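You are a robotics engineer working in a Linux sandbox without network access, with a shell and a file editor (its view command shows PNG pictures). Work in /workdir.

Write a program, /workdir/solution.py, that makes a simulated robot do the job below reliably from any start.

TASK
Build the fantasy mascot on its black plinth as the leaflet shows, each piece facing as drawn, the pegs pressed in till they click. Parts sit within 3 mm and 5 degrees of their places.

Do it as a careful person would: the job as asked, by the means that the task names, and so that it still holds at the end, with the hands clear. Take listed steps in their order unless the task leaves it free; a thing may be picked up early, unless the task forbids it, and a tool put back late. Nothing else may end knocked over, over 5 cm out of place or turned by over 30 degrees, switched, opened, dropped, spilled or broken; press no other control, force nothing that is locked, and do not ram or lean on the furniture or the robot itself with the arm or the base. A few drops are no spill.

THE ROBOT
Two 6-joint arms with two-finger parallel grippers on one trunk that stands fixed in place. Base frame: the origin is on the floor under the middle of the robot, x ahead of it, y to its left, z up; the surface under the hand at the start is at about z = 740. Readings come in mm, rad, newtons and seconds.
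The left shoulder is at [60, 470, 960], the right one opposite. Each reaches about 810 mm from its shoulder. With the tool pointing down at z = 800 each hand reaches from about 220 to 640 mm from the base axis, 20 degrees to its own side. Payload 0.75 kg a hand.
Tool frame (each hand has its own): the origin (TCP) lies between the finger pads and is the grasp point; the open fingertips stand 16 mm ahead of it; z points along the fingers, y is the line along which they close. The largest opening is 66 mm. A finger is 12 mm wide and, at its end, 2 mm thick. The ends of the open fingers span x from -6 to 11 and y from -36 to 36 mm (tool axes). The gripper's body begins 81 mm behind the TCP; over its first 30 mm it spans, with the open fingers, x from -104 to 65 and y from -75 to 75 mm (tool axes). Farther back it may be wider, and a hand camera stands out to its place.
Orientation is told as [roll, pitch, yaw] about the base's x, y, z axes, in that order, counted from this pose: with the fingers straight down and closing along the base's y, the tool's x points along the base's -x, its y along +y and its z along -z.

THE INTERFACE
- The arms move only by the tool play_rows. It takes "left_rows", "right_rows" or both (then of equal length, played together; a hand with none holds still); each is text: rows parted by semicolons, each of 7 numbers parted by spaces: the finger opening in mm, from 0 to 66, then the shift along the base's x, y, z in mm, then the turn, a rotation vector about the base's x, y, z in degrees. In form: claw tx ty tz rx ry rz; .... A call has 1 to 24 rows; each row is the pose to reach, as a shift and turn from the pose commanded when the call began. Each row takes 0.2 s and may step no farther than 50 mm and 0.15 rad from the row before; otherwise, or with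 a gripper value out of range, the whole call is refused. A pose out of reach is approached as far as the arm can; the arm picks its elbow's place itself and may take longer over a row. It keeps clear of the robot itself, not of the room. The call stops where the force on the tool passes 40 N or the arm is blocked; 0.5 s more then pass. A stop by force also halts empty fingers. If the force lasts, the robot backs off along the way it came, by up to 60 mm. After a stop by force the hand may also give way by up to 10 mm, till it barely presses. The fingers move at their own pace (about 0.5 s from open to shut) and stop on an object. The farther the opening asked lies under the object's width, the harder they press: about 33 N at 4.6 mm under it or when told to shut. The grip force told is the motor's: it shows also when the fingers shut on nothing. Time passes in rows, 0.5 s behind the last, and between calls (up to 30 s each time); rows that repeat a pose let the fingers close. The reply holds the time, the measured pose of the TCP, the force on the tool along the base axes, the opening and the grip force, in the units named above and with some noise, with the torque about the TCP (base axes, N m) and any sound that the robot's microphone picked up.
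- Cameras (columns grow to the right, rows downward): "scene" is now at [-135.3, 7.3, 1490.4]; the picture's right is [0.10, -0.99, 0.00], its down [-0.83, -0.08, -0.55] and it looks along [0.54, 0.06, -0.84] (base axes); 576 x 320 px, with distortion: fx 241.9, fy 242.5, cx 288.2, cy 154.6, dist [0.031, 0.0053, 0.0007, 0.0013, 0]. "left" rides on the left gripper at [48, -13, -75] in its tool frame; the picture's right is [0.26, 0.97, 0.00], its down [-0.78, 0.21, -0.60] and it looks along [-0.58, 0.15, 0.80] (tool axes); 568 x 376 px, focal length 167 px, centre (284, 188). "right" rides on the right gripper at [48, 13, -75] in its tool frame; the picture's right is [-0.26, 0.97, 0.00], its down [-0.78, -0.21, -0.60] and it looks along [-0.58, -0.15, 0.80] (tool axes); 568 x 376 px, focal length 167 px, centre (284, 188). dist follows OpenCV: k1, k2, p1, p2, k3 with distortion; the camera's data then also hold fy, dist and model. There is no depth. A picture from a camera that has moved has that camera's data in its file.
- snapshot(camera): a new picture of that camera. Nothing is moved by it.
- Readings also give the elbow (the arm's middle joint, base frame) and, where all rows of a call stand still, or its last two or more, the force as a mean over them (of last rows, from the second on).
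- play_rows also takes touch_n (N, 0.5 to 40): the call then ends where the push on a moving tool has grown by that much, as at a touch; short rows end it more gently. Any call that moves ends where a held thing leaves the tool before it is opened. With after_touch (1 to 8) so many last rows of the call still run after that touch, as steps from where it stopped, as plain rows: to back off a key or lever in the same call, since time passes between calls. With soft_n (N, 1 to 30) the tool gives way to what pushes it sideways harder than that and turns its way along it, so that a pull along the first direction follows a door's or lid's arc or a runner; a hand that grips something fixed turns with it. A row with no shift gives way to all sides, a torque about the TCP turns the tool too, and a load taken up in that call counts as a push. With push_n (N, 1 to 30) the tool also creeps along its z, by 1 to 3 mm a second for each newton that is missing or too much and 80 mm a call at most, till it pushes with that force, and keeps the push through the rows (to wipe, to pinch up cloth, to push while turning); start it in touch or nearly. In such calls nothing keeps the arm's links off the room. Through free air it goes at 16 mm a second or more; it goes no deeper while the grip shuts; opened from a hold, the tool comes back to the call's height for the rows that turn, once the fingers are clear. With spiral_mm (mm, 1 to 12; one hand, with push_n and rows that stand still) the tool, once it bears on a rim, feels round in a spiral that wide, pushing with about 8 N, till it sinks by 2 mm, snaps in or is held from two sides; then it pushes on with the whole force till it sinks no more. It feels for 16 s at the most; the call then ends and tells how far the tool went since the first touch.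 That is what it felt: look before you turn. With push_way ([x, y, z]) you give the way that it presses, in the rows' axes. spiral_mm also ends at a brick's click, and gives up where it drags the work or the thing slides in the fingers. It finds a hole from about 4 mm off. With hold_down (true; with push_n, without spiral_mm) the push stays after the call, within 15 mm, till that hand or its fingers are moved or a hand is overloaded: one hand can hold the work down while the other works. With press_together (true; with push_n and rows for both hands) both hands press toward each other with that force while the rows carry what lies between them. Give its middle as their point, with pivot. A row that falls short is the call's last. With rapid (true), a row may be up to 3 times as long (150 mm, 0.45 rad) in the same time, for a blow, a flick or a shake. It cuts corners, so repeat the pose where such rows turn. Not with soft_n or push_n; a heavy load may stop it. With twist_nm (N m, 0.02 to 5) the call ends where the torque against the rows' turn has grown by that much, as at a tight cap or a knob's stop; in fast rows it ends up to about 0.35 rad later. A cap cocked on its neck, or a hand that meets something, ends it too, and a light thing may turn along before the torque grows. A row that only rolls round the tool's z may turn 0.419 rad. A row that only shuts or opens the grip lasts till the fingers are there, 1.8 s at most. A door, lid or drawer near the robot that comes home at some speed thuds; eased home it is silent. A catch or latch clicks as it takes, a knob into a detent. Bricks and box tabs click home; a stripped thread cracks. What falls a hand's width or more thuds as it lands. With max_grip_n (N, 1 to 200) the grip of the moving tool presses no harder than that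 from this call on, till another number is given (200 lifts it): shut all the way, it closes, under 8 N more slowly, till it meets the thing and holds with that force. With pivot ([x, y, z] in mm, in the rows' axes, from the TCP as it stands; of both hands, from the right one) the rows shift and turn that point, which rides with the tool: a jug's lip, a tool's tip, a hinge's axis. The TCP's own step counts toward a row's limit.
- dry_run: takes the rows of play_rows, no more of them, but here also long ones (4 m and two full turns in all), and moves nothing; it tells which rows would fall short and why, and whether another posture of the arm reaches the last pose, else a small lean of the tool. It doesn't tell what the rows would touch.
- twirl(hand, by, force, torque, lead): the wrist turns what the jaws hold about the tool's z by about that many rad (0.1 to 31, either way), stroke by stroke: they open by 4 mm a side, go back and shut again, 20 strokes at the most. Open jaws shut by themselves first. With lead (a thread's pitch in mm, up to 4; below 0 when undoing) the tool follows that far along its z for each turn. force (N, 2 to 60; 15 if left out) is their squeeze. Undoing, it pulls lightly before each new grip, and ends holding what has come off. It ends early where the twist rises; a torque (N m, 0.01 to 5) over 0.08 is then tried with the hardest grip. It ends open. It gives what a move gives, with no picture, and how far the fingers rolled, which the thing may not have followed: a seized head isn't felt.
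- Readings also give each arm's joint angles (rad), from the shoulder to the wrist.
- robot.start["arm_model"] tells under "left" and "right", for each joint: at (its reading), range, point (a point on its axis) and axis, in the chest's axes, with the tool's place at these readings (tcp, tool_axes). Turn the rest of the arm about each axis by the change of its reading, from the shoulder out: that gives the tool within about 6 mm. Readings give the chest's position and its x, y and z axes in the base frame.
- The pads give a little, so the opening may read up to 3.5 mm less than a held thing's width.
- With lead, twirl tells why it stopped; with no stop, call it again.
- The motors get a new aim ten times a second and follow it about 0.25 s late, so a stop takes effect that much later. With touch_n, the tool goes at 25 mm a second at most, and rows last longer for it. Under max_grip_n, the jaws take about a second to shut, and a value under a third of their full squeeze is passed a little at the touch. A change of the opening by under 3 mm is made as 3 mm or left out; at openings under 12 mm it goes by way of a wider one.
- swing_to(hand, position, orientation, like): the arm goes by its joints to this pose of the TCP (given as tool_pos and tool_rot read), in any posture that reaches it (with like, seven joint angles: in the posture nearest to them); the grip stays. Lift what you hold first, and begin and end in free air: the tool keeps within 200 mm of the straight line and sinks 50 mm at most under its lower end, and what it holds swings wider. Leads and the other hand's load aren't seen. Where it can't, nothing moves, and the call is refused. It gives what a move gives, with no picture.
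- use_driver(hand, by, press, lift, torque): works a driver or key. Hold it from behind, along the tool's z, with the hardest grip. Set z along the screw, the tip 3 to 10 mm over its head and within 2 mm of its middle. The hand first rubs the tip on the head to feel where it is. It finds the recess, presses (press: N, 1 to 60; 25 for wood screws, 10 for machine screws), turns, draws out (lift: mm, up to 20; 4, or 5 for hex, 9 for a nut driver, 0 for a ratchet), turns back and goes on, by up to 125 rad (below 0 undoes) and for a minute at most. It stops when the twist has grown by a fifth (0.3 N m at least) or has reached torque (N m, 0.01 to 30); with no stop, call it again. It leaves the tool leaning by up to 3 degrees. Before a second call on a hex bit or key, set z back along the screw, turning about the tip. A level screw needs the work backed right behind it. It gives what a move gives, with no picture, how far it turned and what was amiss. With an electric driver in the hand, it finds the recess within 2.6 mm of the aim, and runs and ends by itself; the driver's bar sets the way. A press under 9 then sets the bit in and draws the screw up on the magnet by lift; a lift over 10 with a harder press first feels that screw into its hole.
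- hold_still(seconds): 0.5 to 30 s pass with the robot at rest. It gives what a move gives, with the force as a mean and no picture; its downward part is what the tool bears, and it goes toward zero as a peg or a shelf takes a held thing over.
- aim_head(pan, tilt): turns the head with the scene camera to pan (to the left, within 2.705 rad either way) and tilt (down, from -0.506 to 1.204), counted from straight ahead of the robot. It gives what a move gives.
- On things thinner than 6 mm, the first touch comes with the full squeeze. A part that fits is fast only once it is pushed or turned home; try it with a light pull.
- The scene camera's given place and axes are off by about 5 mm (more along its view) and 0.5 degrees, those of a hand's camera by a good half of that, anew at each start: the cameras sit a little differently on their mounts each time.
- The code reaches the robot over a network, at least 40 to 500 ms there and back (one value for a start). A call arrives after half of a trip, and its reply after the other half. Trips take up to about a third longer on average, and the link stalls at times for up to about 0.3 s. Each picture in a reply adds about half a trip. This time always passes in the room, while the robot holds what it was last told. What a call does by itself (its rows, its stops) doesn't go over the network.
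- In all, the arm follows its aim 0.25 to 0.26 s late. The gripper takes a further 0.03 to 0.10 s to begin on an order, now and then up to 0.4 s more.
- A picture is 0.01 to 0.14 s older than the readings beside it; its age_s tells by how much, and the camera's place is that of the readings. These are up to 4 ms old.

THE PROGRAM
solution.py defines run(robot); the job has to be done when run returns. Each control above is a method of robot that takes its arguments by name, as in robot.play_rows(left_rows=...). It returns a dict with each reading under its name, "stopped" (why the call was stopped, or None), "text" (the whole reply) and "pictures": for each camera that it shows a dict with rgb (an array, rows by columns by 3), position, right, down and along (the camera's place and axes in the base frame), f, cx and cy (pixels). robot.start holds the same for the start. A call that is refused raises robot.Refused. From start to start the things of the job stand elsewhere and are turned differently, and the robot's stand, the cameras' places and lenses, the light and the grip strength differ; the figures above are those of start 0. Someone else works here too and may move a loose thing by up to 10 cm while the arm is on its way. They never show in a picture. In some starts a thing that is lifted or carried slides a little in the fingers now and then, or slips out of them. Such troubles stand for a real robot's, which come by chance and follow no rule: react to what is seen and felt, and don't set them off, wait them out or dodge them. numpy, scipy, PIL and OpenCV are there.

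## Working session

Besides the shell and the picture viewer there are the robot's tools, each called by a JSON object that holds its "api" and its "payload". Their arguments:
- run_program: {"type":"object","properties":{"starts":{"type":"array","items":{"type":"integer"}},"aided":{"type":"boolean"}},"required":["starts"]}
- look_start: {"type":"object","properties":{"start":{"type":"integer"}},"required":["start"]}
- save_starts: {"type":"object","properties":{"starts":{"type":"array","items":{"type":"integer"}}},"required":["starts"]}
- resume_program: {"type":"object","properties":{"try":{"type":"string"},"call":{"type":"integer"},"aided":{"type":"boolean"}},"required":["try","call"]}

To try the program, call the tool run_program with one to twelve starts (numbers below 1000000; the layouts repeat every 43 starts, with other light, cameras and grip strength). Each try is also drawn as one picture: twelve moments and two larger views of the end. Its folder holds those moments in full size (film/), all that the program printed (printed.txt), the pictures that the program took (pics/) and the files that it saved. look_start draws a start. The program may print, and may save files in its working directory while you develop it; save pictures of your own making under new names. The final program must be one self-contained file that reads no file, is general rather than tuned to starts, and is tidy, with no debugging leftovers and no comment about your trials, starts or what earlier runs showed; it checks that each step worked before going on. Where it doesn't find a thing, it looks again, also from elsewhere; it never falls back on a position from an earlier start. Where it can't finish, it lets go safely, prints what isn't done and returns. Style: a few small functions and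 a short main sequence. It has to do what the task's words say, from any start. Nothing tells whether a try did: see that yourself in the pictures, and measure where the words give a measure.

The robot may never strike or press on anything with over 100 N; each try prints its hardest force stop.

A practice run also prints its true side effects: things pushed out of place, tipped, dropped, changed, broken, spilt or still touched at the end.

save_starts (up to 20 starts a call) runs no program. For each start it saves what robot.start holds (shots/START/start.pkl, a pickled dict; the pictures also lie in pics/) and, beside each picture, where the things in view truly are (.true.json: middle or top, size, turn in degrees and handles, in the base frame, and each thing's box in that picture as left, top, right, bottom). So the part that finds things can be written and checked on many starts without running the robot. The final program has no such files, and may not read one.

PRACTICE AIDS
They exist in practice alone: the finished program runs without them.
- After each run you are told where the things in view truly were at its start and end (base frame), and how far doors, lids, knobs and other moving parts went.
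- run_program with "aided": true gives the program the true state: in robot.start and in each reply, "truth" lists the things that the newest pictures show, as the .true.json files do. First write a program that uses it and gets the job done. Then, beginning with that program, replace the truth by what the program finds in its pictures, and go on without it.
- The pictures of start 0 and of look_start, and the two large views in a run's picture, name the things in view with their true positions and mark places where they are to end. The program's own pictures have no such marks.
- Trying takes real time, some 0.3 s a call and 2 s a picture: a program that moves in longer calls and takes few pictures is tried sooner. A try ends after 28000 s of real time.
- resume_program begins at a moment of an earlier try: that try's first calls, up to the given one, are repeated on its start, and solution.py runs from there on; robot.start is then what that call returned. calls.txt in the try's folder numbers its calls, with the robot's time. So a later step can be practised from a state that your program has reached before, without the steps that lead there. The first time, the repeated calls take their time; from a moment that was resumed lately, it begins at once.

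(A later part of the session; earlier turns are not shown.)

```bash
cd /workdir; cat src/n_grasp.py src/o_plan.py src/p_hands.py
```

```text
# ---------------------------------------------------------------- ways to hold a piece

PAD_MIDDLE = 4.
# How far from its middle a heavy piece can be held without swinging.
BALANCE = {'body': 14, 'head': 30}


class Grasps(namedtuple('Grasps', 'G width passage wedge cost')):
    """Poses of the tool in a piece's frame, the widths held, the widths that the fingers pass,
    how much the width grows if the fingers slide down, and their drawbacks."""

    def take(self, chosen):
        return Grasps(*(field[chosen] for field in self))

    def plus(self, cost):
        return self._replace(cost=self.cost + cost).take(np.isfinite(cost))

    def varied(self, count):
        """The best grasps, no two of them alike."""
        marks = np.c_[self.G[:, :3, 3] / 7, self.G[:, :3, :3].reshape(-1, 9) / .45]
        order, chosen = np.argsort(self.cost), []
        while len(order) and len(chosen) < count:
            chosen.append(order[0])
            order = order[norm(marks[order] - marks[order[0]]) > 1]
        return self.take(np.array(chosen, int))


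def stations(kind):
    """Frames along a piece and its pegs: z runs along it, y is a line for the fingers to close on."""
    part = part_of(kind)
    rings = skin(part, np.linspace(0, 1, 200)[:, None], np.arange(4) * part['repeats'] / 4)
    line, wide = rings[:, ::2].mean(1), max(rings[100, :2] - rings[100, 2:], key=norm)
    length = np.r_[0, np.cumsum(norm(np.diff(line, axis=0)))]
    frames = []
    for i in np.searchsorted(length, np.arange(4, length[-1] - 4, 3 + length[-1] / 25)):
        along = unit(line[i + 1] - line[i - 1])
        for z in [along] + [UP] * int(.5 < along[2] < .97):
            y = unit(np.cross(z, wide))
            frames += list(pose(np.c_[np.cross(y, z), y, z] @ spin(2, np.arange(12) * np.pi / 12), line[i]))
    for x, y, root, tip, _ in part.get('pegs', ()):
        frames += [pose(spin(2, k * np.pi / 2), [x, y, z]) for k in range(2) for z in np.linspace(root, tip, 9)[4:7]]
    return frames


def pad_spots(margin):
    """Points (x, how far it lies back, z) of a finger's inner face, with a margin round it."""
    z = np.minimum(np.r_[20, 14, 12, 10, 8, 6, 4, 1, -2, -6:-60:-5], 16 + margin)
    x0, x1, back, _ = finger_section(z)
    return np.vstack([np.c_[x0 - margin + (x1 - x0 + 2 * margin) * k, back, z] for k in np.linspace(0, 1, 7)])


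def relief(points, cell, places):
    """How far points stand out along +y and along -y at places (x, z)."""
    size = int(240 / cell)
    u, v = np.clip(points[:, ::2] / cell + size / 2 + .5, 0, size - 1).astype(int).T
    maps = np.full((2, size * size), -9, np.float32)
    for side, image in zip((1, -1), maps):
        np.maximum.at(image, v * size + u, side * points[:, 1].astype(np.float32))
    places = (places / cell + size / 2).astype(np.float32)
    return np.array([cv2.remap(image.reshape(size, size), places, None, cv2.INTER_LINEAR) for image in maps])


@lru_cache
def grasps_of(kind):
    """All grasps in which the pads meet a piece squarely."""
    step = 2. if length_of(kind) > 150 else 1.
    angles, depths = np.array(list(product(np.arange(24) * np.pi / 12, (13, 10.5, 7, 2)))).T
    tools = pose(spin(1, angles)) @ pose(p=np.c_[-PAD_MIDDLE + 0 * depths, 0 * depths, -depths])
    spots = np.array([pad_spots(margin) for margin in (0, 2.5, -2.5, 0)])
    places, found = apply(tools, spots.reshape(-1, 3))[..., ::2], []
    for frame in stations(kind):
        slid = places - np.outer(np.repeat([0, 0, 0, 5], spots.shape[1]), frame[2, :3:2])
        heights = relief(apply(inv(frame), cloud(kind, step)[0]), 1.3 * step, slid).reshape(2, len(tools), 4, -1)
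        pad = heights[:, :, 0] - spots[0, :, 1]
        reach, outer, inner, below = np.moveaxis((heights - spots[..., 1]).max(3), 2, 0)
        shares = np.maximum(pad - reach[..., None] + .4, 0)
        touch = shares @ spots[0] / shares.sum(2, keepdims=True)
        width, middle = reach.sum(0), (reach[0] - reach[1]) / 2
        passage = 2 * np.maximum(heights[0, :, :2].max((1, 2)) - middle, heights[1, :, :2].max((1, 2)) + middle)
        cost = (np.maximum(outer - reach, 0) ** 2).sum(0) + (np.maximum(width - inner.sum(0), 0) / .7) ** 2
        cost += (norm(touch[0] - touch[1]) / (2 + width / 8)) ** 2 + (np.maximum(8 - width, 0) / 3) ** 2
        cost += (np.maximum(np.abs(touch[..., 2].mean(0) - 3) - 4, 0) / 7) ** 2
        wedge = (below.sum(0) - width) / 5
        G = frame @ tools @ pose(p=np.outer(middle, [0, 1, 0]))
        found.append([a[(cost < 3) & (passage < 62)] for a in (G, width, passage, wedge, cost)])
    grasps = join(*found)
    tips = apply(inv(grasps.G), hull_of(kind)[::3] + middle_of(kind))
    grasps = grasps.take(~((tips[..., 2] < -60) & (np.abs(tips[..., 0]) < 70)).any(1))
    lever = norm(apply(inv(grasps.G), middle_of(kind))[:, ::2] - [PAD_MIDDLE, 3]) / BALANCE.get(kind, np.inf)
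    grasps = grasps.plus(np.where(lever < 2.5, lever ** 2, np.inf))
    flipped = grasps._replace(G=grasps.G @ pose(spin(2, np.pi), [2 * PAD_MIDDLE, 0, 0]))
    return join(grasps, flipped)
# ---------------------------------------------------------------- planning the way of a piece

BACK, RISE, HAND_OVER = 42., 30., 2.5
PLAYS = np.array([8., 5.5, 3.])
Seat = namedtuple('Seat', 'kind host place')
# The leaflet's steps: each piece with the one that it sits on, and its place on that.
SEATS = [Seat(*row) for row in (
    *[(kind, 'plinth', (x, y, 0)) for kind, x in (('front leg', -44), ('hind leg', 42)) for y in (-17, 17)],
    ('body', 'plinth', (.5, 0, 87.1)),
    *[('spine', 'body', (-29.5 + 19 * k, 0, z)) for k, z in enumerate((34.6, 37.4, 39, 39.6, 36.3))],
    ('tail', 'body', (66.5, 0, 29.7)), ('flame', 'tail', (23.9, 0, 64.7)),
    ('neck', 'body', (-57.5, 0, 30.7)), ('head', 'neck', (-28.1, 0, 58.6)),
    ('left horn', 'head', (5.5, -10, 23)), ('right horn', 'head', (5.5, 10, 23)),
    ('left ear', 'head', (29.3, -12, 23.7)), ('right ear', 'head', (29.3, 12, 23.7)),
    ('left wing', 'body', (-20, -17, 32.4)), ('right wing', 'body', (-20, 17, 32.4)))]
# Where a piece's joint lies in its own frame, if not at the origin.
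JOINTS = {'body': (0, 0, -28.6), 'head': (16.4, 0, -18.8)}
# Where the fingertips may press on top of a piece.
SPOTS = {'body': [(-44, 0), (42, 0), (0, 0)], 'head': [(16.4, 0)]}


def host_of(world, seat):
    return next(thing for thing in world.things if thing.kind == seat.host)


def goal_of(world, seat):
    return host_of(world, seat).T @ shift(*seat.place)


def short_of(value, plenty, least, scale):
    """The drawback of a value that is less than plenty; infinite under the least."""
    return np.where(value >= least, (np.maximum(plenty - value, 0) / scale) ** 2, np.inf)


def strain(arm, grasps, T, floor=TABLE):
    """The drawback of the postures in which an arm comes to a piece at T, holds it and raises it."""
    tools = T @ grasps.G
    q = joints_for(arm.side, np.array([tools, tools @ shift(z=-BACK), shift(z=RISE) @ tools]))
    tips = tools[:, 2] @ [PAD_MIDDLE, 0, 16, 1] - np.abs(tools[:, 2, :2] * np.c_[6 + 0 * grasps.width, grasps.passage / 2 + 6]).sum(1)
    return short_of(slack(q).min(0), .25, 0, .15) + short_of(tips - floor, 1.5, -3, 1.5)


def crowding(obstacles, arm, grasps, T, floor=None):
    """The drawback of the lack of room round a hand at a piece, and the best opening to come or go with.

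    At a piece that lies on a floor, the fingers want more play and may brush the neighbours.
    """
    care, least, floor = (1, -3.5, floor) if floor else (.3, 0, TABLE)
    tools = T @ grasps.G
    lane = tools @ pose(p=np.outer([0, -12, -BACK], UP))[:, None]
    openings = np.clip(grasps.passage + 2 * PLAYS[:, None], 12, 66)
    shut = obstacles.gaps(placed(pose(p=np.outer([0, RISE / 2], UP))[:, None] @ tools, padded_hand(grasps.width)), 5, floor - 7)
    gaps = np.array([obstacles.gaps(placed(lane, padded_hand(opening)), 5, floor - 7).min(0) for opening in openings])
    costs = short_of(np.minimum(gaps, shut.min(0)), 5, least, 2.8) + care * short_of(openings - grasps.passage, 16, 0, 9)
    q = joints_for(arm.side, lane[::2])
    rest = np.minimum(obstacles.gaps(forearm_balls(arm.side, q), 25), 4 * trunk_gap(arm, q)).min(0)
    return costs.min(0) + short_of(rest, 25, 5, 20), openings[costs.argmin(0), np.arange(len(tools))]


def leverage(kind, grasps):
    """The drawback of pressing a piece in from beside its joint, from far above it, or where the fingers slide."""
    lever = apply(grasps.G, np.array([PAD_MIDDLE, 0, 8])) - JOINTS.get(kind, 0)
    return (norm(lever[:, :2]) / (35 if kind == 'body' else 12)) ** 2 + (lever[:, 2] / 70) ** 2 + (
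        np.clip(.15 - grasps.wedge, 0, .4) / .2) ** 2


def seatable(obstacles, arm, kind, grasps, goal, count):
    """Those grasps in which an arm can seat a piece, with the drawbacks of that added."""
    grasps = grasps.plus(strain(arm, grasps, goal) + leverage(kind, grasps)).varied(count)
    return grasps.plus(crowding(obstacles, arm, grasps, goal)[0]) if len(grasps.cost) else grasps


def clash(givers, takers):
    """For each pair of grasps, the drawback of both hands holding the piece at once."""
    def fingers(grasps):
        spans = [placed(grasps.G, hand_balls(opening)) for opening in (grasps.width, grasps.passage + 10)]
        return np.concatenate([spans[0], spans[1][:, :-len(PALM)]], 1).astype(np.float32)
    facing = givers.G[:, :3, 2] @ takers.G[:, :3, 2].T
    gaps, others = np.full(facing.shape, -1.), fingers(takers)
    for i, balls in enumerate(fingers(givers)):
        chosen = others[facing[i] < .5]
        between = cdist(chosen.reshape(-1, 4)[:, :3], balls[:, :3]) - balls[:, 3]
        gaps[i, facing[i] < .5] = (between.min(1).reshape(chosen.shape[:2]) - chosen[..., 3]).min(1)
    return short_of(gaps, 6, 1, 3.5) + short_of(-facing, 0, -.5, .5)


def takers(obstacles, arm, kind, goal, hand_overs):
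    """The grasps with which an arm may take over a piece, with the drawbacks of all that follows."""
    grasps = grasps_of(kind)
    found = seatable(obstacles, arm, kind, grasps, goal, 250).varied(40)
    if hand_overs > 1:
        found = join(found, passed_on(grasps.varied(150), takers(obstacles, arm.other, kind, goal, 1)).varied(40))
    return found.plus(np.full(len(found.cost), HAND_OVER))


def passed_on(grasps, following):
    return grasps.plus((clash(grasps, following) + following.cost).min(1, initial=np.inf))


def join(*lists):
    return Grasps(*(np.concatenate(fields) for fields in zip(*lists)))


def floor_of(thing):
    """The table's height at a piece."""
    low = thing.points()[:, 2].min()
    return low if low < TABLE + 3 else TABLE


def unlike(grasps, tried):
    """The grasps with a drawback for being like ones that were tried."""
    return grasps.plus(sum(np.exp(-norm(grasps.G[:, :3, 3] - G[:3, 3]) ** 2 / 200 - norm(grasps.G[:, :3, 2] - G[:3, 2]) ** 2)
                           * 3 * (grasps.G[:, :3, 1] @ G[:3, 1]) ** 2 for G in tried) + 0 * grasps.cost)


def plan_picks(world, thing, goal, tried=()):
    """Ways to pick a piece up, each as its drawback, the arm and the grasp."""
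    obstacles, floor, plans = Obstacles(world, [thing]), floor_of(thing), []
    for hand_overs, arm in product((0, 1, 2), world.arms):
        if min([plan[0] for plan in plans], default=np.inf) < hand_overs * HAND_OVER + 1.5:
            break
        grasps = unlike(grasps_of(thing.kind), tried)
        grasps = grasps.plus(strain(arm, grasps, thing.T, floor))
        if hand_overs == 0:
            grasps = seatable(obstacles, arm, thing.kind, grasps, goal, 200)
        grasps = grasps.varied(200)
        if len(grasps.cost):
            grasps = grasps.plus(crowding(obstacles, arm, grasps, thing.T, floor)[0]).varied(30)
        if hand_overs and len(grasps.cost):
            grasps = passed_on(grasps, takers(obstacles, arm.other, thing.kind, goal, hand_overs))
        plans += [(grasps.cost[i], arm, grasps.take([i]), hand_overs) for i in np.argsort(grasps.cost)[:4]]
    return sorted(plans, key=lambda plan: plan[0])
# ---------------------------------------------------------------- picking up and handing over


def set_claw(arm, opening):
    arm.claw = float(opening)
    play({arm: [arm.aim]})


def steer(arm, T, pace=.3):
    """Moves the tool to a pose, and learns from what is left of the error."""
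    glide(arm, T, pace=pace, still=True)
    arm.trim = arm.trim + .3 * np.clip(joints_for(arm.side, T) - arm.q, -.01, .01)


def take_hold(arm, thing, grasp):
    """Goes in from the pose behind a grasp and shuts the fingers on the piece."""
    T = thing.T @ grasp.G[0]
    for _ in range(4):
        steer(arm, T @ shift(z=-10), .4)
        if norm(apply(inv(T), arm.tool[:3, 3]) + 10 * UP) < 1.2:
            break
    for _ in range(2):
        glide(arm, T, pace=.2, still=True)
        say('  at grasp', change(T, arm.tool), arm.force)  # DEV
        if norm(arm.tool[:3, 3] - T[:3, 3]) < 1.3:
            break
    else:
        play({arm: [resting_aim(arm, arm.q)]})
    opening, grip = arm.claw, inv(arm.tool) @ T @ inv(grasp.G[0])
    set_claw(arm, 0)
    say('  shut', thing.kind, arm.opening, grasp.width)  # DEV
    if not max(grasp.width[0] - 7, 2) < arm.opening < grasp.width[0] + 4:
        set_claw(arm, opening)
        glide(arm, arm.tool @ shift(z=-BACK), pace=.3)
        raise Trouble('the fingers missed the %s' % thing.kind)
    grip[1, 3] += grasp.G[0, :3, 1] @ (inv(grip)[:3, 3] - grasp.G[0, :3, 3])
    arm.load, arm.grip, arm.grasp = thing, grip, grasp


def let_go(arm, opening):
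    arm.load = None
    set_claw(arm, opening)
    glide(arm, arm.tool @ shift(z=-12), arm.tool @ shift(z=-BACK), pace=.3)


def held(arm):
    """The grasp that a hand has now."""
    return arm.grasp._replace(G=inv(arm.grip)[None], cost=np.zeros(1))


def holder_of(world):
    return next((arm for arm in world.arms if arm.load), None)


def both_views(world):
    return [snapshot(world, name) for name in SIDES]


def matched(result, limit):
    return (result.misfit < limit) & (result.pixels > 120)


def match(thing, views, sway, spread, pivot, scatter):
    """Fits a thing to views. If that fails, poses scattered about a pivot are tried. Tells whether it matches."""
    start, fronts = thing.T, [view.front([thing]) for view in views]
    result = fit([[thing]], views, [spread], (3, 2, 1.4, 1.4, 1, 1, .7), sway, fronts)
    say('  match', thing.kind, result.misfit, result.pixels, change(inv(pivot) @ start, inv(pivot) @ thing.T))  # DEV
    if matched(result, .4):
        return True
    moves = pivot @ step_pose(RANDOM.uniform(-1, 1, (40, 6)) * scatter) @ inv(pivot)
    trials = [Thing(thing.kind, T) for T in (thing.T, start, *moves @ start)]
    for grains, kept in (((3, 3, 2), 8), ((2, 1.4, 1.4), 2), ((1, 1, 1, .7, .7), 1)):
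        results = [fit([[trial]], views, [(6, np.minimum(5 * np.array(spread[1]), .2))], grains, sway, fronts) for trial in trials]
        seen = np.array([result.pixels[0] for result in results])
        order = np.argsort([result.misfit[0] for result in results] + (seen < .4 * np.median(seen)))
        trials, result = [trials[i] for i in order[:kept]], results[order[0]]
    say('  wide match', result.misfit, seen, change(inv(pivot) @ start, inv(pivot) @ trials[0].T))  # DEV
    thing.T = trials[0].T if matched(result, .45) else start
    return thing.T is not start


def leeway(arm, thing):
    """About what, and how far, a piece may have shifted and turned in a hand or on its own."""
    if arm:
        return arm.tool @ shift(PAD_MIDDLE, 0, 8), [10, 1, 10, .05, .6, .05]
    return shift(*thing.middle), [8, 8, 1, .03, .03, .3]


def fit_load(arm, views):
    """Measures how a piece sits in a hand, where it may have slid or swung."""
    check_hold(arm)
    sway = [(.3, .001) if view.arm is arm else (1.5, .005) for view in views]
    found = match(arm.load, views, sway, (2.5, .1), *leeway(arm, arm.load))
    arm.grip = inv(arm.tool) @ arm.load.T
    return found


def come_to(world, arm, thing, grasp, floor=None):
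    """Takes an open hand to the pose behind a grasp, and looks at the piece from there."""
    arm.claw = crowding(Obstacles(world, [thing]), arm, grasp, thing.T, floor)[1][0]
    q = joints_for(arm.side, thing.T @ grasp.G[0] @ pose(p=np.outer([-BACK, 0], UP)))
    make_room(world, arm, *q)
    travel(world, arm, q[0])
    if not match(thing, [snapshot(world, arm.name)], (.3, .001), (2, .04), *leeway(None, thing)):
        raise Trouble('the %s is not where it was' % thing.kind)


def lowest_of(thing):
    points = thing.points()
    return points[points[:, 2].argmin()]


def in_rack(world, points):
    """Which points lie within a rack."""
    return np.any([(points @ planes[:, :3].T + planes[:, 3]).max(-1) < -3
                   for planes in world.blocks()[:len(world.racks)]], 0)


def grain(view, grid):
    """The fine pattern that a picture shows on a grid of points in the racks' tops."""
    free = view.sample(shrink(view.front(), 7), grid) > view.project(grid)[1] - 8
    free = (free & in_rack(view.world, grid - 5 * UP)).astype(np.float32)
    seen = np.log(view.sample(view.level(1).mean(2), grid) + 10) * free
    return (blur(seen, 1) / (blur(free, 1) + 1e-3) - blur(seen, 4) / (blur(free, 4) + 1e-3)) * free


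def draw_out(world, arm):
    """Draws the held piece out of a rack. If the rack comes along, it is set back."""
    T, thing, before = arm.tool, arm.load, snapshot(world, arm.name)
    grid = np.dstack([*np.mgrid[-50.:51, -50:51] + lowest_of(thing)[:2, None, None], np.full((101, 101), DECK)])
    pattern = grain(before, grid)[4:-4, 4:-4]
    play({arm: [resting_aim(arm, arm.q)]})
    glide(arm, shift(z=DECK + 8 - lowest_of(thing)[2]) @ T, pace=.06)
    after = snapshot(world, arm.name)
    likeness = cv2.matchTemplate(grain(after, grid), pattern, cv2.TM_CCORR_NORMED).max()
    say('  DRAW', likeness, CLOCK[1], change(T, arm.tool), arm.force); dump((world, before, after, grid), 'draw_%d.pkl' % CLOCK[1])  # DEV
    if likeness < .4:
        glide(arm, T, pace=.1)
        let_go(arm, arm.grasp.passage[0] + 12)
        raise Trouble('the %s sticks in the rack' % thing.kind)


def pick(world, thing, arm, grasp):
    racked = in_rack(world, lowest_of(thing))
    come_to(world, arm, thing, grasp, floor_of(thing))
    take_hold(arm, thing, grasp)
    if racked:
        draw_out(world, arm)
    glide(arm, shift(z=RISE - 20 * racked) @ arm.tool, pace=.25)
    fit_load(arm, [snapshot(world, arm.name)])


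def meeting(world, giver, grasp):
    """Joint angles of both arms for a hand-over, the taker's still behind its grasp; None if there are none."""
    taker, count = giver.other, 6000
    tools = pose(Rotation.random(count, RANDOM).as_matrix(), RANDOM.uniform([250, -170, 830], [520, 170, 1050], (count, 3)))
    back = pose(p=np.outer([0, -BACK], UP))[:, None]
    a, b = joints_for(giver.side, tools @ back), joints_for(taker.side, tools @ giver.grip @ grasp.G[0] @ back)
    costs = short_of(np.minimum(slack(a), slack(b)).min(0), .35, .08, .1) + tools[:, 2, 3] / 60 + (
        effort(a[0], giver.q) + effort(b[1], taker.q)) / 12
    obstacles = Obstacles(world, [giver.load])
    for i in np.argsort(costs)[:min(np.isfinite(costs).sum(), 80)]:
        ours, theirs = arm_balls(giver, a[0, i]), arm_balls(taker, b[0, i])
        if (min(obstacles.room(giver, a[:, i]).min(), obstacles.room(taker, b[:, i]).min()) > 24
                and min(between(ours[-6:], theirs), between(ours, theirs[-6:])) > 30):
            return a[0, i], b[1, i]


def hand_over(world, giver, grasp, postures):
    taker, thing = giver.other, giver.load
    make_room(world, giver, postures[0])
    travel(world, giver, postures[0], still=True)
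    taker.claw = min(grasp.passage[0] + 12, 66)
    travel(world, taker, postures[1], still=True)
    views = both_views(world)
    fit_load(giver, views)
    fit([[thing]], views, [(2, .02)], (1, .7, .7), [(.2, .001) if view.arm is taker else (1.5, .005) for view in views])
    take_hold(taker, thing, grasp)
    let_go(giver, np.clip(giver.grasp.passage[0] + 10, 12, 66))
    taker.note_pose(chain(taker.side, taker.reading)[0])
    fit_load(taker, both_views(world))


def bring(world, arm, goal):
    """Hands the held piece over till it is in a grasp that can seat it. Returns the arm that has it then."""
    for hand_overs in (2, 1, 1, 0):
        obstacles, kind = Obstacles(world, [arm.load]), arm.load.kind
        stay = seatable(obstacles, arm, kind, held(arm), goal, 1).cost.min(initial=np.inf)
        say('  stay', stay)  # DEV
        if stay < HAND_OVER + 1.5 or stay < np.inf and not hand_overs:
            return arm
        options = takers(obstacles, arm.other, kind, goal, hand_overs)
        costs = clash(held(arm), options)[0] + options.cost
        say('  options', np.sort(costs)[:4])  # DEV
        for i in np.argsort(costs)[:min((costs < stay - 1).sum(), 8)]:
            postures = meeting(world, arm, options.take([i]))
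            if postures:
                hand_over(world, arm, options.take([i]), postures)
                arm = arm.other
                break
        else:
            if stay < np.inf:
                return arm
    raise Trouble('no grasp can seat the %s' % kind)


def lay_down(world, arm):
    """Puts the held piece down on a free part of the table."""
    thing, count = arm.load, 4000
    R = spin(2, RANDOM.uniform(-np.pi, np.pi, count)) @ RANDOM.choice(rest_attitudes(thing.kind), count)
    heights = -(R[:, 2] @ hull_of(thing.kind).T).min(1)
    places = np.c_[RANDOM.uniform(*world.extent, (count, 2)), TABLE + heights]
    poses, obstacles = pose(R, places - R @ middle_of(thing.kind)), Obstacles(world, [thing])
    free = obstacles.gaps(placed(poses, piece_balls(thing.kind)[::4]), 45, 0)
    ways = held(arm).take(np.zeros(count, int))._replace(G=poses @ inv(arm.grip))
    reach = norm(places[:, :2] - [60, 470 * arm.side])
    ways = ways.plus(strain(arm, ways, pose()) + short_of(free, 45, 8, 15) + heights / 4 + ((reach - 400) / 150) ** 2).varied(60)
    way = best_of({arm: ways.plus(crowding(obstacles, arm, ways, pose())[0])})[1]
    q = joints_for(arm.side, shift(z=RISE) @ way.G[0])
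    make_room(world, arm, q)
    travel(world, arm, q)
    glide(arm, way.G[0], pace=.15)
    let_go(arm, crowding(obstacles, arm, way, pose())[1][0])
```

```bash
cd /workdir; cat src/f_arm.py src/g_world.py src/k_move.py
```

```text
# ---------------------------------------------------------------- moving the arms


class Arm:
    """One arm. Readings and aims are the motors' angles; q, tool and camera are the calibrated ones."""

    def __init__(self, world, name):
        self.world, self.name, self.side = world, name, SIDES[name]
        self.offset, self.mount, self.trim = np.zeros((3, 6))
        self.claw, self.other, self.astray = 66., None, True
        self.load, self.grip, self.grasp = None, None, None
        self.note(world.robot.start)
        self.aim = self.reading

    def note(self, reply):
        self.reading = np.delete(reply[self.name + '_joint angles'], 2)
        self.opening, self.force = reply[self.name + '_opening'], np.array(reply[self.name + '_ft_force'])
        R = Rotation.from_euler('xyz', reply[self.name + '_tool_rot']).as_matrix() @ DOWN
        self.note_pose(pose(R, reply[self.name + '_tool_pos']))

    def note_pose(self, T):
        """Takes the joint angles from the tool's pose, which is read more finely."""
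        finer = joints_for(self.side, T)
        if np.abs(finer - self.reading).max() < .1:
            self.reading = finer
        if self.load:
            self.load.T = self.tool @ self.grip

    @property
    def q(self):
        return self.reading + self.offset

    @property
    def tool(self):
        return chain(self.side, self.q)[0]

    @property
    def lens(self):
        return lens(self.side) @ step_pose(self.mount)

    def rows(self, aims):
        here, poses = chain(self.side, self.aim)[0], chain(self.side, aims)[0]
        turns = np.degrees(turn_of(poses[:, :3, :3] @ here[:3, :3].T))
        rows = np.c_[np.full(len(aims), self.claw), poses[:, :3, 3] - here[:3, 3], turns]
        return ';'.join(' '.join('%.3f' % value for value in row) for row in rows)

    def resync(self):
        """Commands the pose that the arm is in, so that its aim is known again."""
        self.aim, self.astray = resting_aim(self, self.q), True
        T = chain(self.side, self.aim)[0]
        angles = Rotation.from_matrix(T[:3, :3] @ DOWN).as_euler('xyz')
        with suppress(self.world.robot.Refused):
            reply = self.world.call('swing_to', hand=self.name, position=T[:3, 3].tolist(),
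                                    orientation=angles.tolist(), like=np.insert(self.aim, 2, 0).tolist())
            self.astray = bool(cut_short(reply))


def row_steps(side, way, pace=1.):
    """Aims along a way in joint space, one for each row."""
    fine = np.vstack([np.linspace(a, b, 40, endpoint=False) for a, b in zip(way, way[1:])] + [way[-1]])
    T = chain(side, fine)[0]
    cost = np.max([norm(np.diff(T[:, :3, 3], axis=0)) / 45, np.abs(np.diff(fine, axis=0)).max(1) / .3,
                   norm(turn_of(T[1:, :3, :3] @ np.swapaxes(T[:-1, :3, :3], 1, 2))) / .135], 0)
    cost = np.r_[0, np.cumsum(cost / pace + 1e-9)]
    marks = np.linspace(0, cost[-1], int(cost[-1]) + 2)[1:]
    return np.stack([np.interp(marks, cost, column) for column in fine.T], 1)


def cut_short(reply):
    return reply['stopped'] or 'out of reach' in reply['text']


def play(aims, rest=1, **options):
    """Plays a list of aims for each given arm and returns the last reply."""
    count = max(len(a) for a in aims.values()) + rest
    aims = {arm: np.array(a)[np.minimum(np.arange(count), len(a) - 1)] for arm, a in aims.items()}
    world = next(iter(aims)).world
    for i in range(0, count, 24):
        rows = {arm.name + '_rows': arm.rows(a[i:i + 24]) for arm, a in aims.items()}
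        reply = world.call('play_rows', **rows, **options)
        for arm, a in aims.items():
            arm.aim = a[i:i + 24][-1]
        if cut_short(reply):
            break
    return reply
# ---------------------------------------------------------------- what is where

TABLE, DECK = 740., 762.
# Sections of a finger: z, x from, x to, y from, y to (y counts from half the opening).
FINGER = np.array([[16, -2, 10, 0, 2], [0, -4.5, 12, 1, 8.5], [-38, -16, 20, 6, 22], [-47, -20, 23, 7, 25.5],
                   [-57, -22, 25, 7.5, 25.5], [-62, -20, 20, 8, 30], [-75, -20, 20, 8, 30]])
FINGER_Z = np.array([15, 12.5, 9.5, 6, 2, -3, -9, -16, -24, -33, -43, -53, -66])
# The rest of a hand as balls: x, y, z, radius.
PALM = np.array([[0, y, -92, 26] for y in range(-57, 58, 19)] + [[46, y, -90, 22] for y in (-13, 13)]
                + [[-35, 0, -115, 26], [-55, 0, -112, 26], [0, 0, -130, 38], [0, 0, -165, 38], [0, 0, -200, 38]]
                + [[x, y, z, 19] for x in (-68, -88) for y in (-9, 9) for z in (-97, -117)], float)


def finger_section(z):
    return [np.interp(-z, -FINGER[:, 0], column) for column in FINGER.T[1:]]


def finger_balls():
    x0, x1, y0, y1 = finger_section(FINGER_Z)
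    r = (y1 - y0) / 2
    return np.vstack([np.c_[x0 + r + (x1 - x0 - 2 * r) * k, y0 + r, FINGER_Z, r] for k in np.linspace(0, 1, 3)])


def hand_balls(opening):
    """Balls that fill a hand, in the tool's frame, for one opening or many."""
    fingers = finger_balls() + np.multiply.outer(opening, [[0, .5, 0, 0]])
    return np.concatenate([fingers, fingers * [1, -1, 1, 1], np.broadcast_to(PALM, np.shape(opening) + PALM.shape)], -2)


def hand_solids(opening):
    """Corners of the convex blocks that a hand hides things behind."""
    levels = (17, 11, 5, -2, -12, -24, -38, -47, -57, -75)
    sections = []
    for z in levels:
        x0, x1, y0, y1 = finger_section(z)
        rim = (17 - z) / 25
        sections.append(box((x0 - rim, x1 + rim), np.array([y0 - rim / 2, y1 + rim]) + opening / 2, [z]))
    slices = [np.vstack(pair) * [1, side, 1] for pair in zip(sections, sections[1:]) for side in (1, -1)]
    return slices + [box((-22, 22), (-77, 77), (-72, -112)), box((-106, -20), (-28, 28), (-80, -135)),
                     box((-35, 35), (-35, 35), (-112, -220)), box((22, 67), (-30, 30), (-72, -110))]


class Thing:
    def __init__(self, kind, T):
        self.kind, self.T, self.seated = kind, T, False

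    def points(self, step=2.):
        return apply(self.T, cloud(self.kind, step)[0])

    @property
    def middle(self):
        points = self.points(4.)
        return (points.min(0) + points.max(0)) / 2


class World:
    """The arms, the pieces with the plinth first, and the outlines of the racks and of the leaflet."""

    def __init__(self, robot):
        self.robot, self.clicks = robot, 0
        left, right = self.arms = [Arm(self, name) for name in SIDES]
        left.other, right.other = right, left
        self.things, self.racks, self.leaflet, self.clutter = [], [], None, np.zeros((0, 3))
        self.greys = {name: [] for name in ('scene', *SIDES)}
        self.extent = np.array([[400., -300], [450, 300]])

    def call(self, control, **arguments):
        """Works one of the robot's controls, and takes note of the readings and the sounds."""
        reply = getattr(self.robot, control)(**arguments)
        self.clicks += str(reply.get('heard')).count('snap')
        for arm in self.arms:
            arm.note(reply)
        return reply

    def widen(self, places):
        """Takes note that the table reaches to these places."""
        places = np.r_[self.extent, places[:, :2]]
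        self.extent = np.array([places.min(0), places.max(0)])

    @property
    def plinth(self):
        return self.things[0]

    def decks(self):
        """Corners of the tops of the plinth and of the racks."""
        return self.racks + [apply(thing.T, [[-105, -55, 0], [105, -55, 0], [105, 55, 0], [-105, 55, 0]])
                             for thing in self.things[:1]]

    def blocks(self):
        """The plinth and the racks as the planes round them."""
        return [planes_of(np.r_[top, top - 100 * UP]) for top in self.decks()]
# ---------------------------------------------------------------- keeping clear


class Trouble(Exception):
    """A step did not work out."""


class Stopped(Trouble):
    """A move was cut short."""


def placed(T, balls):
    """Balls (x, y, z, radius) carried by poses."""
    centres = apply(T, balls[..., :3])
    return np.concatenate([centres, np.broadcast_to(balls[..., 3:], centres.shape[:-1] + (1,))], -1)


def padded_hand(opening):
    """The hand's balls with a margin that grows away from the fingertips."""
    balls = hand_balls(opening)
    balls[..., 3] += .035 * np.clip(10 - balls[..., 2], 0, 130)
    return balls


def forearm_balls(side, q):
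    points = chain(side, q)[1]
    share = np.linspace(.15, 1, 6)[:, None]
    centres = points[..., 3:4, :] * (1 - share) + points[..., 2:3, :] * share
    return np.concatenate([centres, np.full_like(centres[..., :1], 38)], -1)


def trunk_gap(arm, q):
    """How far a hand stays, by its readings, from the zone that the robot keeps free round its cart and its arms' feet."""
    rail = np.c_[box((-18, 18), (-75, 75), (-80, -110)), np.full(8, 6)]
    x, y, z, radius = np.moveaxis(placed(chain(arm.side, q - arm.offset)[0], np.r_[PALM, rail, [[0, 0, 0, 20]]]), -1, 0)
    sides = np.array([[x - 175, z - 833], [np.hypot(x - 14, np.abs(y) - 470) - 147, z - 889]])
    return (np.hypot(*np.maximum(sides, 0).swapaxes(0, 1)).min(0) - radius).min(-1)


@lru_cache
def piece_balls(kind):
    points = cloud(kind, 3.)[0]
    points = points[np.unique(np.floor(points / (12 if kind == 'body' else 6)), axis=0, return_index=True)[1]]
    return np.c_[points, np.ones(len(points))]


def ball_skins(balls):
    skins = []
    for *centre, radius in balls:
        k = np.arange(int(min(8 + 4 * radius, 120))) + .5
        z = 1 - 2 * k / len(k)
        skins.append(centre + radius * np.c_[np.sqrt(1 - z * z) * np.cos(2.4 * k), np.sqrt(1 - z * z) * np.sin(2.4 * k), z])
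    return np.vstack(skins)


class Obstacles:
    """The room as it is now, less some things, with some arms in it and with things that are yet to come."""

    def __init__(self, world, without=(), arms=(), coming=()):
        points = [thing.points() for thing in [*world.things[1:], *coming] if thing not in without]
        for arm in arms:
            points += [ball_skins(np.r_[placed(arm.tool, hand_balls(arm.claw if arm.load is None else arm.opening)),
                                        forearm_balls(arm.side, arm.q)])]
        self.tree = cKDTree(np.vstack(points + [world.clutter, np.zeros(3)]), balanced_tree=False)
        self.solids = world.blocks() + [planes_of(leaflet_corners(world.leaflet))]
        self.walls = np.maximum(np.abs(world.extent[:, 1]) + 135, 605)

    def gaps(self, balls, limit, table=TABLE):
        """The least clearance of each set of balls, counted up to a limit."""
        centres, radii = balls[..., :3], balls[..., 3]
        gaps = np.min([centres[..., 2] - table, centres[..., 1] + self.walls[0], self.walls[1] - centres[..., 1]], 0)
        for planes in self.solids:
            gaps = np.minimum(gaps, (centres @ planes[:, :3].T + planes[:, 3]).max(-1))
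        for chosen in (radii < 6, (radii >= 6) & (radii < 20), radii >= 20):
            if chosen.any():
                near = self.tree.query(centres[chosen], distance_upper_bound=radii[chosen].max() + limit)[0]
                gaps[chosen] = np.minimum(gaps[chosen], near)
        return np.minimum((gaps - radii).min(-1), limit)

    def room(self, arm, q, limit=25):
        """The clearance of an arm and its load at joint angles."""
        T = chain(arm.side, q)[0]
        balls = padded_hand(arm.claw) if arm.load is None else np.r_[
            padded_hand(arm.opening), placed(arm.grip, piece_balls(arm.load.kind))]
        gaps = self.gaps(np.concatenate([placed(T, balls), forearm_balls(arm.side, q)], -2), limit)
        return np.minimum(gaps, 4 * trunk_gap(arm, q))


def effort(q, other):
    """About how many rows a move between joint angles takes."""
    return norm((q - other) * [11, 11, 9, 5, 5, 5])


def route(obstacles, arm, goal):
    """A free way in joint space: straight, over the top, or by a random detour. None if there is none."""
    start, rise = arm.q, np.array([0, -1., 0, 0, 0, 0])
    ends = obstacles.room(arm, np.array([start, goal]))
    ways = [[start, start + a * rise, goal + b * rise, goal] for a, b in product((0, .1, .22, .4, .7), repeat=2)]
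    for _ in range(150):
        a, b = RANDOM.normal(size=(2, 6)) * [.2, .2, .2, .5, .4, .5] * RANDOM.uniform(.2, 1.3)
        ways.append([start, np.clip(start + a + .15 * rise, LOWEST, HIGHEST),
                     np.clip(goal + b + .15 * rise, LOWEST, HIGHEST), goal])
    for way in sorted(np.array(ways), key=lambda way: effort(way[1:], way[:-1]).sum()):
        for pace in (1.5, .25):
            steps = row_steps(arm.side, way, pace)
            tips = chain(arm.side, np.r_[[start], steps])[0][:, :3, 3]
            gone = np.cumsum(norm(np.diff(tips, axis=0)))
            needed = np.minimum(20, np.minimum(ends[0] + .2 * gone, ends[1] + .2 * (gone[-1] - gone)) - 4)
            if (obstacles.room(arm, steps) < needed).any():
                break
        else:
            return way


# ---------------------------------------------------------------- steering the soft arms

STIFFNESS = np.array([85., 285, 255, 60, 90, 15])


def lead(side, q, motion):
    """By how much the aims must lead the joints to make up for sag and for friction against a motion."""
    T, points, axes = chain(side, q)
    elbow, wrist = points[..., 2, :], points[..., 3, :]
    masses = (1, 7.8, .8 * elbow + .2 * points[..., 0, :]), (2, 7.4, .4 * elbow + .6 * wrist), (
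        5, 8.8, wrist + 110 * T[..., :3, 2] - 8 * T[..., :3, 0])
    load = sum(force / 1000 * (np.cross(middle[..., None, :] - points, -UP) * axes).sum(-1) * (np.arange(6) <= last)
               for last, force, middle in masses)
    band = np.array([2.7, 4, 7.7, 4.3, 3.5, 3.5]) + np.array([0, 1.25, 0, 0, 0, 0]) * np.abs(load)
    return (band * np.tanh(motion / .002) - np.array([0, 2.35, 2.2, 9, 2, 0]) * load) / 1000


def resting_aim(arm, q):
    return q - arm.offset + lead(arm.side, q, 0)


def aims_along(arm, way, pace=1.):
    """The rows' aims that take an arm along a way of true joint angles."""
    dense = [np.linspace(a, b, 6)[1:] for a, b in zip(way, way[1:])]
    motion = np.repeat(np.diff(way, axis=0), 5, axis=0)
    dense = np.vstack(dense)
    aims = dense - arm.offset + lead(arm.side, dense, motion) + arm.trim
    return row_steps(arm.side, np.r_[[arm.aim], aims], pace)


def check_hold(arm, lost=False):
    if arm.load and (lost or arm.opening < 1.5):
        kind, arm.load = arm.load.kind, None
        raise Trouble('the %s slipped out of the fingers' % kind)


def follow(ways, pace=1., still=False, **options):
    """Moves arms along their ways. With still, the aims end where friction holds the joints best."""
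    aims = {arm: aims_along(arm, way, pace) for arm, way in ways.items()}
    if still:
        for arm, way in ways.items():
            middle = resting_aim(arm, way[-1]) + arm.trim
            aims[arm] = np.r_[aims[arm], [aims[arm][-1]] * 2, [middle]]
    reply = play(aims, rest=0 if still else 1, **options)
    for arm, way in ways.items(): note_move(arm, way, still)  # DEV
    if cut_short(reply):
        say('CUT', [line for line in reply['text'].split('\n') if 'row' in line])  # DEV
        for arm in ways:
            arm.resync()
    for arm in ways:
        check_hold(arm, '%s hand): the held thing left' % arm.name in reply['text'])
    if cut_short(reply):
        raise Stopped('the arm was stopped')


def straight(arm, *poses):
    """The way on which the tool goes from pose to pose in straight lines."""
    way, here = [arm.q], arm.tool
    for T in poses:
        count = int(norm(T[:3, 3] - here[:3, 3]) / 15) + 1
        step = step_of(inv(here) @ T)
        way += list(joints_for(arm.side, here @ step_pose(np.linspace(0, 1, count + 1)[1:, None] * step)))
        here = T
    if slack(np.array(way[1:])).min() < -.12 or np.abs(np.diff(way, axis=0)).max() > .6:
        raise Trouble('a pose is out of reach')
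    return np.array(way)


def glide(arm, *poses, pace=.5, still=False, **options):
    follow({arm: straight(arm, *poses)}, pace, still, **options)


def home(arm):
    return joints_for(arm.side, pose(spin(1, -.5) @ DOWN, [330, 480 * arm.side, 1010]))


def arm_balls(arm, q):
    return np.concatenate([placed(chain(arm.side, q)[0], hand_balls(66.)), forearm_balls(arm.side, q)], -2)


def between(balls, others):
    return (cdist(balls[:, :3], others[:, :3]) - balls[:, 3:] - others[:, 3]).min()


def make_room(world, arm, *postures):
    """Sends the other arm home if it is near where an arm has to go."""
    other = arm.other
    if min(between(arm_balls(arm, q), arm_balls(other, other.q)) for q in postures) < 70:
        travel(world, other, home(other))


def free_way(world, arm, goal):
    """A free way to joint angles; the other arm makes room if it has to."""
    way = route(Obstacles(world, [arm.load], [arm.other]), arm, goal)
    if way is None and effort(arm.other.q, home(arm.other)) > 1:
        aside = route(Obstacles(world, [arm.other.load], [arm]), arm.other, home(arm.other))
        if aside is not None:
            follow({arm.other: aside})
            way = route(Obstacles(world, [arm.load], [arm.other]), arm, goal)
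    if way is None:
        raise Trouble('there is no free way')
    return way


def travel(world, arm, goal, still=False):
    """Takes an arm to joint angles. After a stop it backs off, and goes on more slowly."""
    arm.trim, way = np.zeros(6), free_way(world, arm, goal)
    try:
        follow({arm: way}, still=still)
    except Stopped:
        steps = np.r_[way[:1], row_steps(arm.side, way)]
        follow({arm: np.array([arm.q, steps[max(effort(steps, arm.q).argmin() - 2, 0)]])}, .4)
        follow({arm: free_way(world, arm, goal)}, .4, still)
    if arm.astray:
        arm.resync()


def viewpoints(obstacles, arm, target, distances, lowest=.5, count=1500, room=18):
    """Free joint angles at which the camera has a point in the clear part of its picture, and the lines of sight."""
    bearing, height = RANDOM.uniform([-np.pi, np.sin(lowest)], [np.pi, 1], (count, 2)).T
    R = spin(2, bearing) @ spin(1, np.arccos(height)) @ DOWN @ spin(2, RANDOM.uniform(-np.pi, np.pi, count))
    sight = R @ unit(np.array([-.1, .05 * arm.side, 1]))
    eye = target - sight * RANDOM.uniform(*distances, (count, 1))
    q = joints_for(arm.side, pose(R, eye - R @ arm.lens[:3, 3]))
    keep = np.flatnonzero(slack(q) > .05)
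    keep = keep[obstacles.room(arm, q[keep], room + 1) > room]
    return q[keep], sight[keep]


def look_at(world, arms, target, distances, sights=()):
    """A picture of a point by the arm that gets there most easily, from another side than the given lines of sight."""
    options = []
    for arm in arms:
        q, sight = viewpoints(Obstacles(world, [arm.load]), arm, target, distances, .75)
        costs = effort(q, arm.q) + 4 * sight[:, 2] + sum(30 * np.maximum(.6 - norm(sight - old), 0) for old in sights)
        options += [(costs[i] + 3 * np.abs(q[i, 0]), arm, q[i]) for i in np.argsort(costs)[:3]]
    for _, arm, q in sorted(options, key=lambda option: option[0]):
        with suppress(Trouble):
            make_room(world, arm, q)
            travel(world, arm, q)
            return snapshot(world, arm.name)
```

```bash
cd /workdir; ls runs/039_start0 | head -60 | tr '\n' ' '; ls runs/039_start0/film; grep -E "SEAT" runs/039_start0/say.txt | cut -c1-200 | head -40; cat shots/0/pics/000_scene.true.json | head -c 1500
```

```text
calls.txt ck10_681.pkl ck11_729.pkl ck12_781.pkl ck13_853.pkl ck14_907.pkl ck15_937.pkl ck16_1002.pkl ck17_1055.pkl ck18_1100.pkl ck19_1175.pkl ck19_1182.pkl ck1_215.pkl ck2_286.pkl ck3_342.pkl ck4_419.pkl ck5_459.pkl ck6_496.pkl ck7_535.pkl ck8_572.pkl ck9_618.pkl ck_survey_169.pkl draw_469.pkl draw_508.pkl draw_545.pkl draw_587.pkl draw_627.pkl film film.png pics printed.txt say.txt solution.py state.pkl trouble_1135.pkl trouble_1175.pkl trouble_1178.pkl trouble_803.pkl 00_0s.png
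01_56s.png
02_114s.png
03_213s.png
04_340s.png
05_534s.png
06_777s.png
07_982s.png
08_1212s.png
09_1573s.png
10_1940s.png
11_2323s.png
[362 49] SEAT hind leg clicks 1 True [ 0.3 -0.1  0.2] mm [ 0.3  0.9 -0.3] deg [42.3 16.9  0.2] to plinth [42.3 16.9  0.2] mm [ 0.3  0.9 -0.3] deg
[468 65] SEAT front leg clicks 0 True [-0.1  0.3  0.9] mm [ 0.  -0.1  0.7] deg [-44.1  17.3   0.9] to plinth [-44.1  17.3   0.9] mm [ 0.  -0.1  0.7] deg
[496 66] SEAT front leg clicks 1 True [-0.5  0.1  0.3] mm [ 0.1 -0.2 -0.3] deg [-44.5  17.1   0.3] to plinth [-44.5  17.1   0.3] mm [ 0.1 -0.2 -0.3] deg
[618 88] SEAT hind leg clicks 1 True [ 0.6 -0.4  0.2] mm [-0.1 -0.1 -0.3] deg [ 42.6 -17.4   0.2] to plinth [ 42.6 -17.4   0.2] mm [-0.1 -0.1 -0.3] deg
[724 106] SEAT front leg clicks 0 True [0.3 0.3 2.1] mm [ 0.3  0.9 -0.2] deg [-43.7 -16.7   2.1] to plinth [-43.7 -16.7   2.1] mm [ 0.3  0.9 -0.2] deg
[768 109] SEAT front leg clicks 1 True [-0.2 -0.4  2.1] mm [0.1 0.2 0.9] deg [-44.2 -17.4   2.1] to plinth [-44.2 -17.4   2.1] mm [0.1 0.2 0.9] deg
[862 144] SEAT body clicks 0 True [ 0.7 -0.7  0.3] mm [-0.5  0.8 -0.4] deg [ 1.2 -0.7 87.4] to plinth [ 1.2 -0.7 87.4] mm [-0.5  0.8 -0.4] deg
[955 165] SEAT spine clicks 1 True [-0.1  0.1 -0.2] mm [ 0.2 -0.2 -0.3] deg [ 8.4  0.1 38.8] to plinth [ 10.2  -0.4 126. ] mm [-0.2  0.7 -0.6] deg
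[1037 182] SEAT spine clicks 1 True [-0.2  0.1  0.2] mm [-1.  -1.5 -0.3] deg [-10.7   0.1  37.6] to plinth [ -8.9  -0.3 125.1] mm [-1.2 -0.6 -0.7] deg
[1112 194] SEAT spine clicks 1 True [-0.1 -0.   0.1] mm [-0.4  0.  -1. ] deg [27.4 -0.  39.7] to plinth [ 29.2  -0.9 126.6] mm [-0.4  0.9 -1.4] deg
[1203 209] SEAT spine clicks 1 True [0.  0.5 0.1] mm [ 1.1 -0.4 -0.9] deg [-29.5   0.5  34.7] to plinth [-27.7   0.1 122.5] mm [ 1.   0.5 -1.3] deg
[1259 214] SEAT spine clicks 0 True [-0.1  0.2  1.1] mm [-0.3 -0.3  1. ] deg [46.4  0.2 37.4] to plinth [ 48.2  -0.7 124. ] mm [-0.2  0.6  0.7] deg
[1300 217] SEAT spine clicks 1 True [ 0.4 -0.5  0.2] mm [-0.  -0.2  1.1] deg [46.9 -0.5 36.5] to plinth [ 48.7  -1.4 123.1] mm [0.  0.7 0.8] deg
[1403 236] SEAT tail clicks 1 True [-0.7  0.1 -0.1] mm [ 0.2  0.1 -0.3] deg [65.8  0.1 29.6] to plinth [ 67.5  -1.  116. ] mm [ 0.2  1.  -0.6] deg
[1501 245] SEAT flame clicks 1 True [-0.3 -0.1  0.9] mm [ 0.7 -1.  -0. ] deg [23.6 -0.1 65.6] to plinth [ 93.4  -0.3 180.7] mm [-0.   1.  -0.1] deg
[1645 262] SEAT neck clicks 1 True [-0.9 -0.3  0.1] mm [-0.5 -0.5 -0.2] deg [-58.4  -0.3  30.8] to plinth [-56.7  -0.6 119. ] mm [-0.5  0.3 -0.5] deg
[1708 268] SEAT head clicks 0 True [ 0.2 -0.8  1.7] mm [0.  0.1 0.3] deg [-27.9  -0.8  60.3] to plinth [-84.   -1.3 179.6] mm [0.  0.7 0.2] deg
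[1748 271] SEAT head clicks 1 True [ 0.1 -0.6  0.5] mm [-0.  -0.2  0.1] deg [-28.   -0.6  59.1] to plinth [-83.8  -1.6 178.6] mm [0.3 0.8 0.1] deg
[1799 277] SEAT right horn clicks 1 True [-0.1  0.  -0.3] mm [ 0.2  0.3 -0.2] deg [ 5.4 10.  22.7] to plinth [-77.8   8.5 201.2] mm [ 0.1  1.6 -0. ] deg
[1865 281] SEAT left horn clicks 0 True [-0.3  0.1  0.8] mm [ 0.4  0.3 -1.7] deg [ 5.2 -9.9 23.8] to plinth [-78.2 -11.4 202.4] mm [ 0.2  1.2 -2.2] deg
[1905 282] SEAT left horn clicks 1 True [ 0.5  0.2 -0.9] mm [0.4 3.2 2. ] deg [ 6.  -9.8 22.1] to plinth [-77.6 -11.3 200.7] mm [0.1 3.8 1.5] deg
[2002 297] SEAT left ear clicks 1 True [ 2.  -0.1  0.1] mm [ 0.2 -0.1  0.7] deg [ 31.3 -12.1  23.8] to plinth [-52.1 -14.1 201.8] mm [0.7 0.8 0.3] deg
[2079 304] SEAT right ear clicks 1 True [1.8 0.2 0.2] mm [-0.1  0.5 -1. ] deg [31.1 12.2 23.9] to plinth [-52.3  10.6 201.9] mm [ 0.1  1.5 -0.9] deg
[2301 387] SEAT left wing clicks 1 True [-0.4 -0.3  0.9] mm [ 0.2 -0.1 -0.3] deg [-20.4 -17.3  33.3] to plinth [-18.8 -17.8 121. ] mm [ 0.1  0.7 -0.6] deg
{"time_s": 0.0, "things": [{"name": "mascot plinth", "centre": [465.0, -20.0, 751.0], "size": [210.0, 110.0, 22.0], "yaw": -90.0, "tilt": 0, "foot_top_z": [740.0, 762.0], "box": [279, 114, 336, 144]}, {"name": "mascot body", "centre": [329.0, 87.0, 773.0], "size": [170.0, 58.0, 66.0], "yaw": 78.0, "tilt": 0, "foot_top_z": [740.0, 806.0], "box": [252, 141, 299, 166]}, {"name": "front leg", "centre": [600.0, 235.0, 749.0], "size": [32.0, 18.0, 82.0], "yaw": -2.0, "tilt": 90, "foot_top_z": [738.0, 760.0], "box": [240, 96, 259, 102]}, {"name": "front leg", "centre": [289.0, 241.0, 749.0], "size": [32.0, 18.0, 82.0], "yaw": 121.0, "tilt": 90, "foot_top_z": [738.0, 760.0], "box": [224, 153, 238, 172]}, {"name": "big hind leg", "centre": [445.0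, 363.0, 750.0], "size": [43.0, 20.0, 82.0], "yaw": 91.0, "tilt": 89, "foot_top_z": [737.0, 762.0], "box": [204, 116, 216, 133]}, {"name": "big hind leg", "centre": [581.0, -99.0, 750.0], "size": [43.0, 20.0, 82.0], "yaw": -99.0, "tilt": 89, "foot_top_z": [737.0, 762.0], "box": [323, 101, 333, 116]}, {"name": "back spine", "centre": [379.0, -188.0, 771.0], "size": [18.0, 9.0, 44.0], "yaw": -95.0, "tilt": 1, "foot_top_z": [749.0, 793.0], "box": [350, 144, 358, 150]}, {"name": "back spine", "centre": [376.0, -230.0, 771.0], "size": [18.0, 9.0, 44.0], "yaw": 85.0, "tilt": 1, "foot_top_z": [749.0, 793.0], "box": [363, 146, 368, 152]}, {"name": "back spine", "centre": [373.0, -275.0, 771.0], "size": [18.0, 9.0, 44.0], "yaw": -5.0, "tilt": 1, "foot_
```

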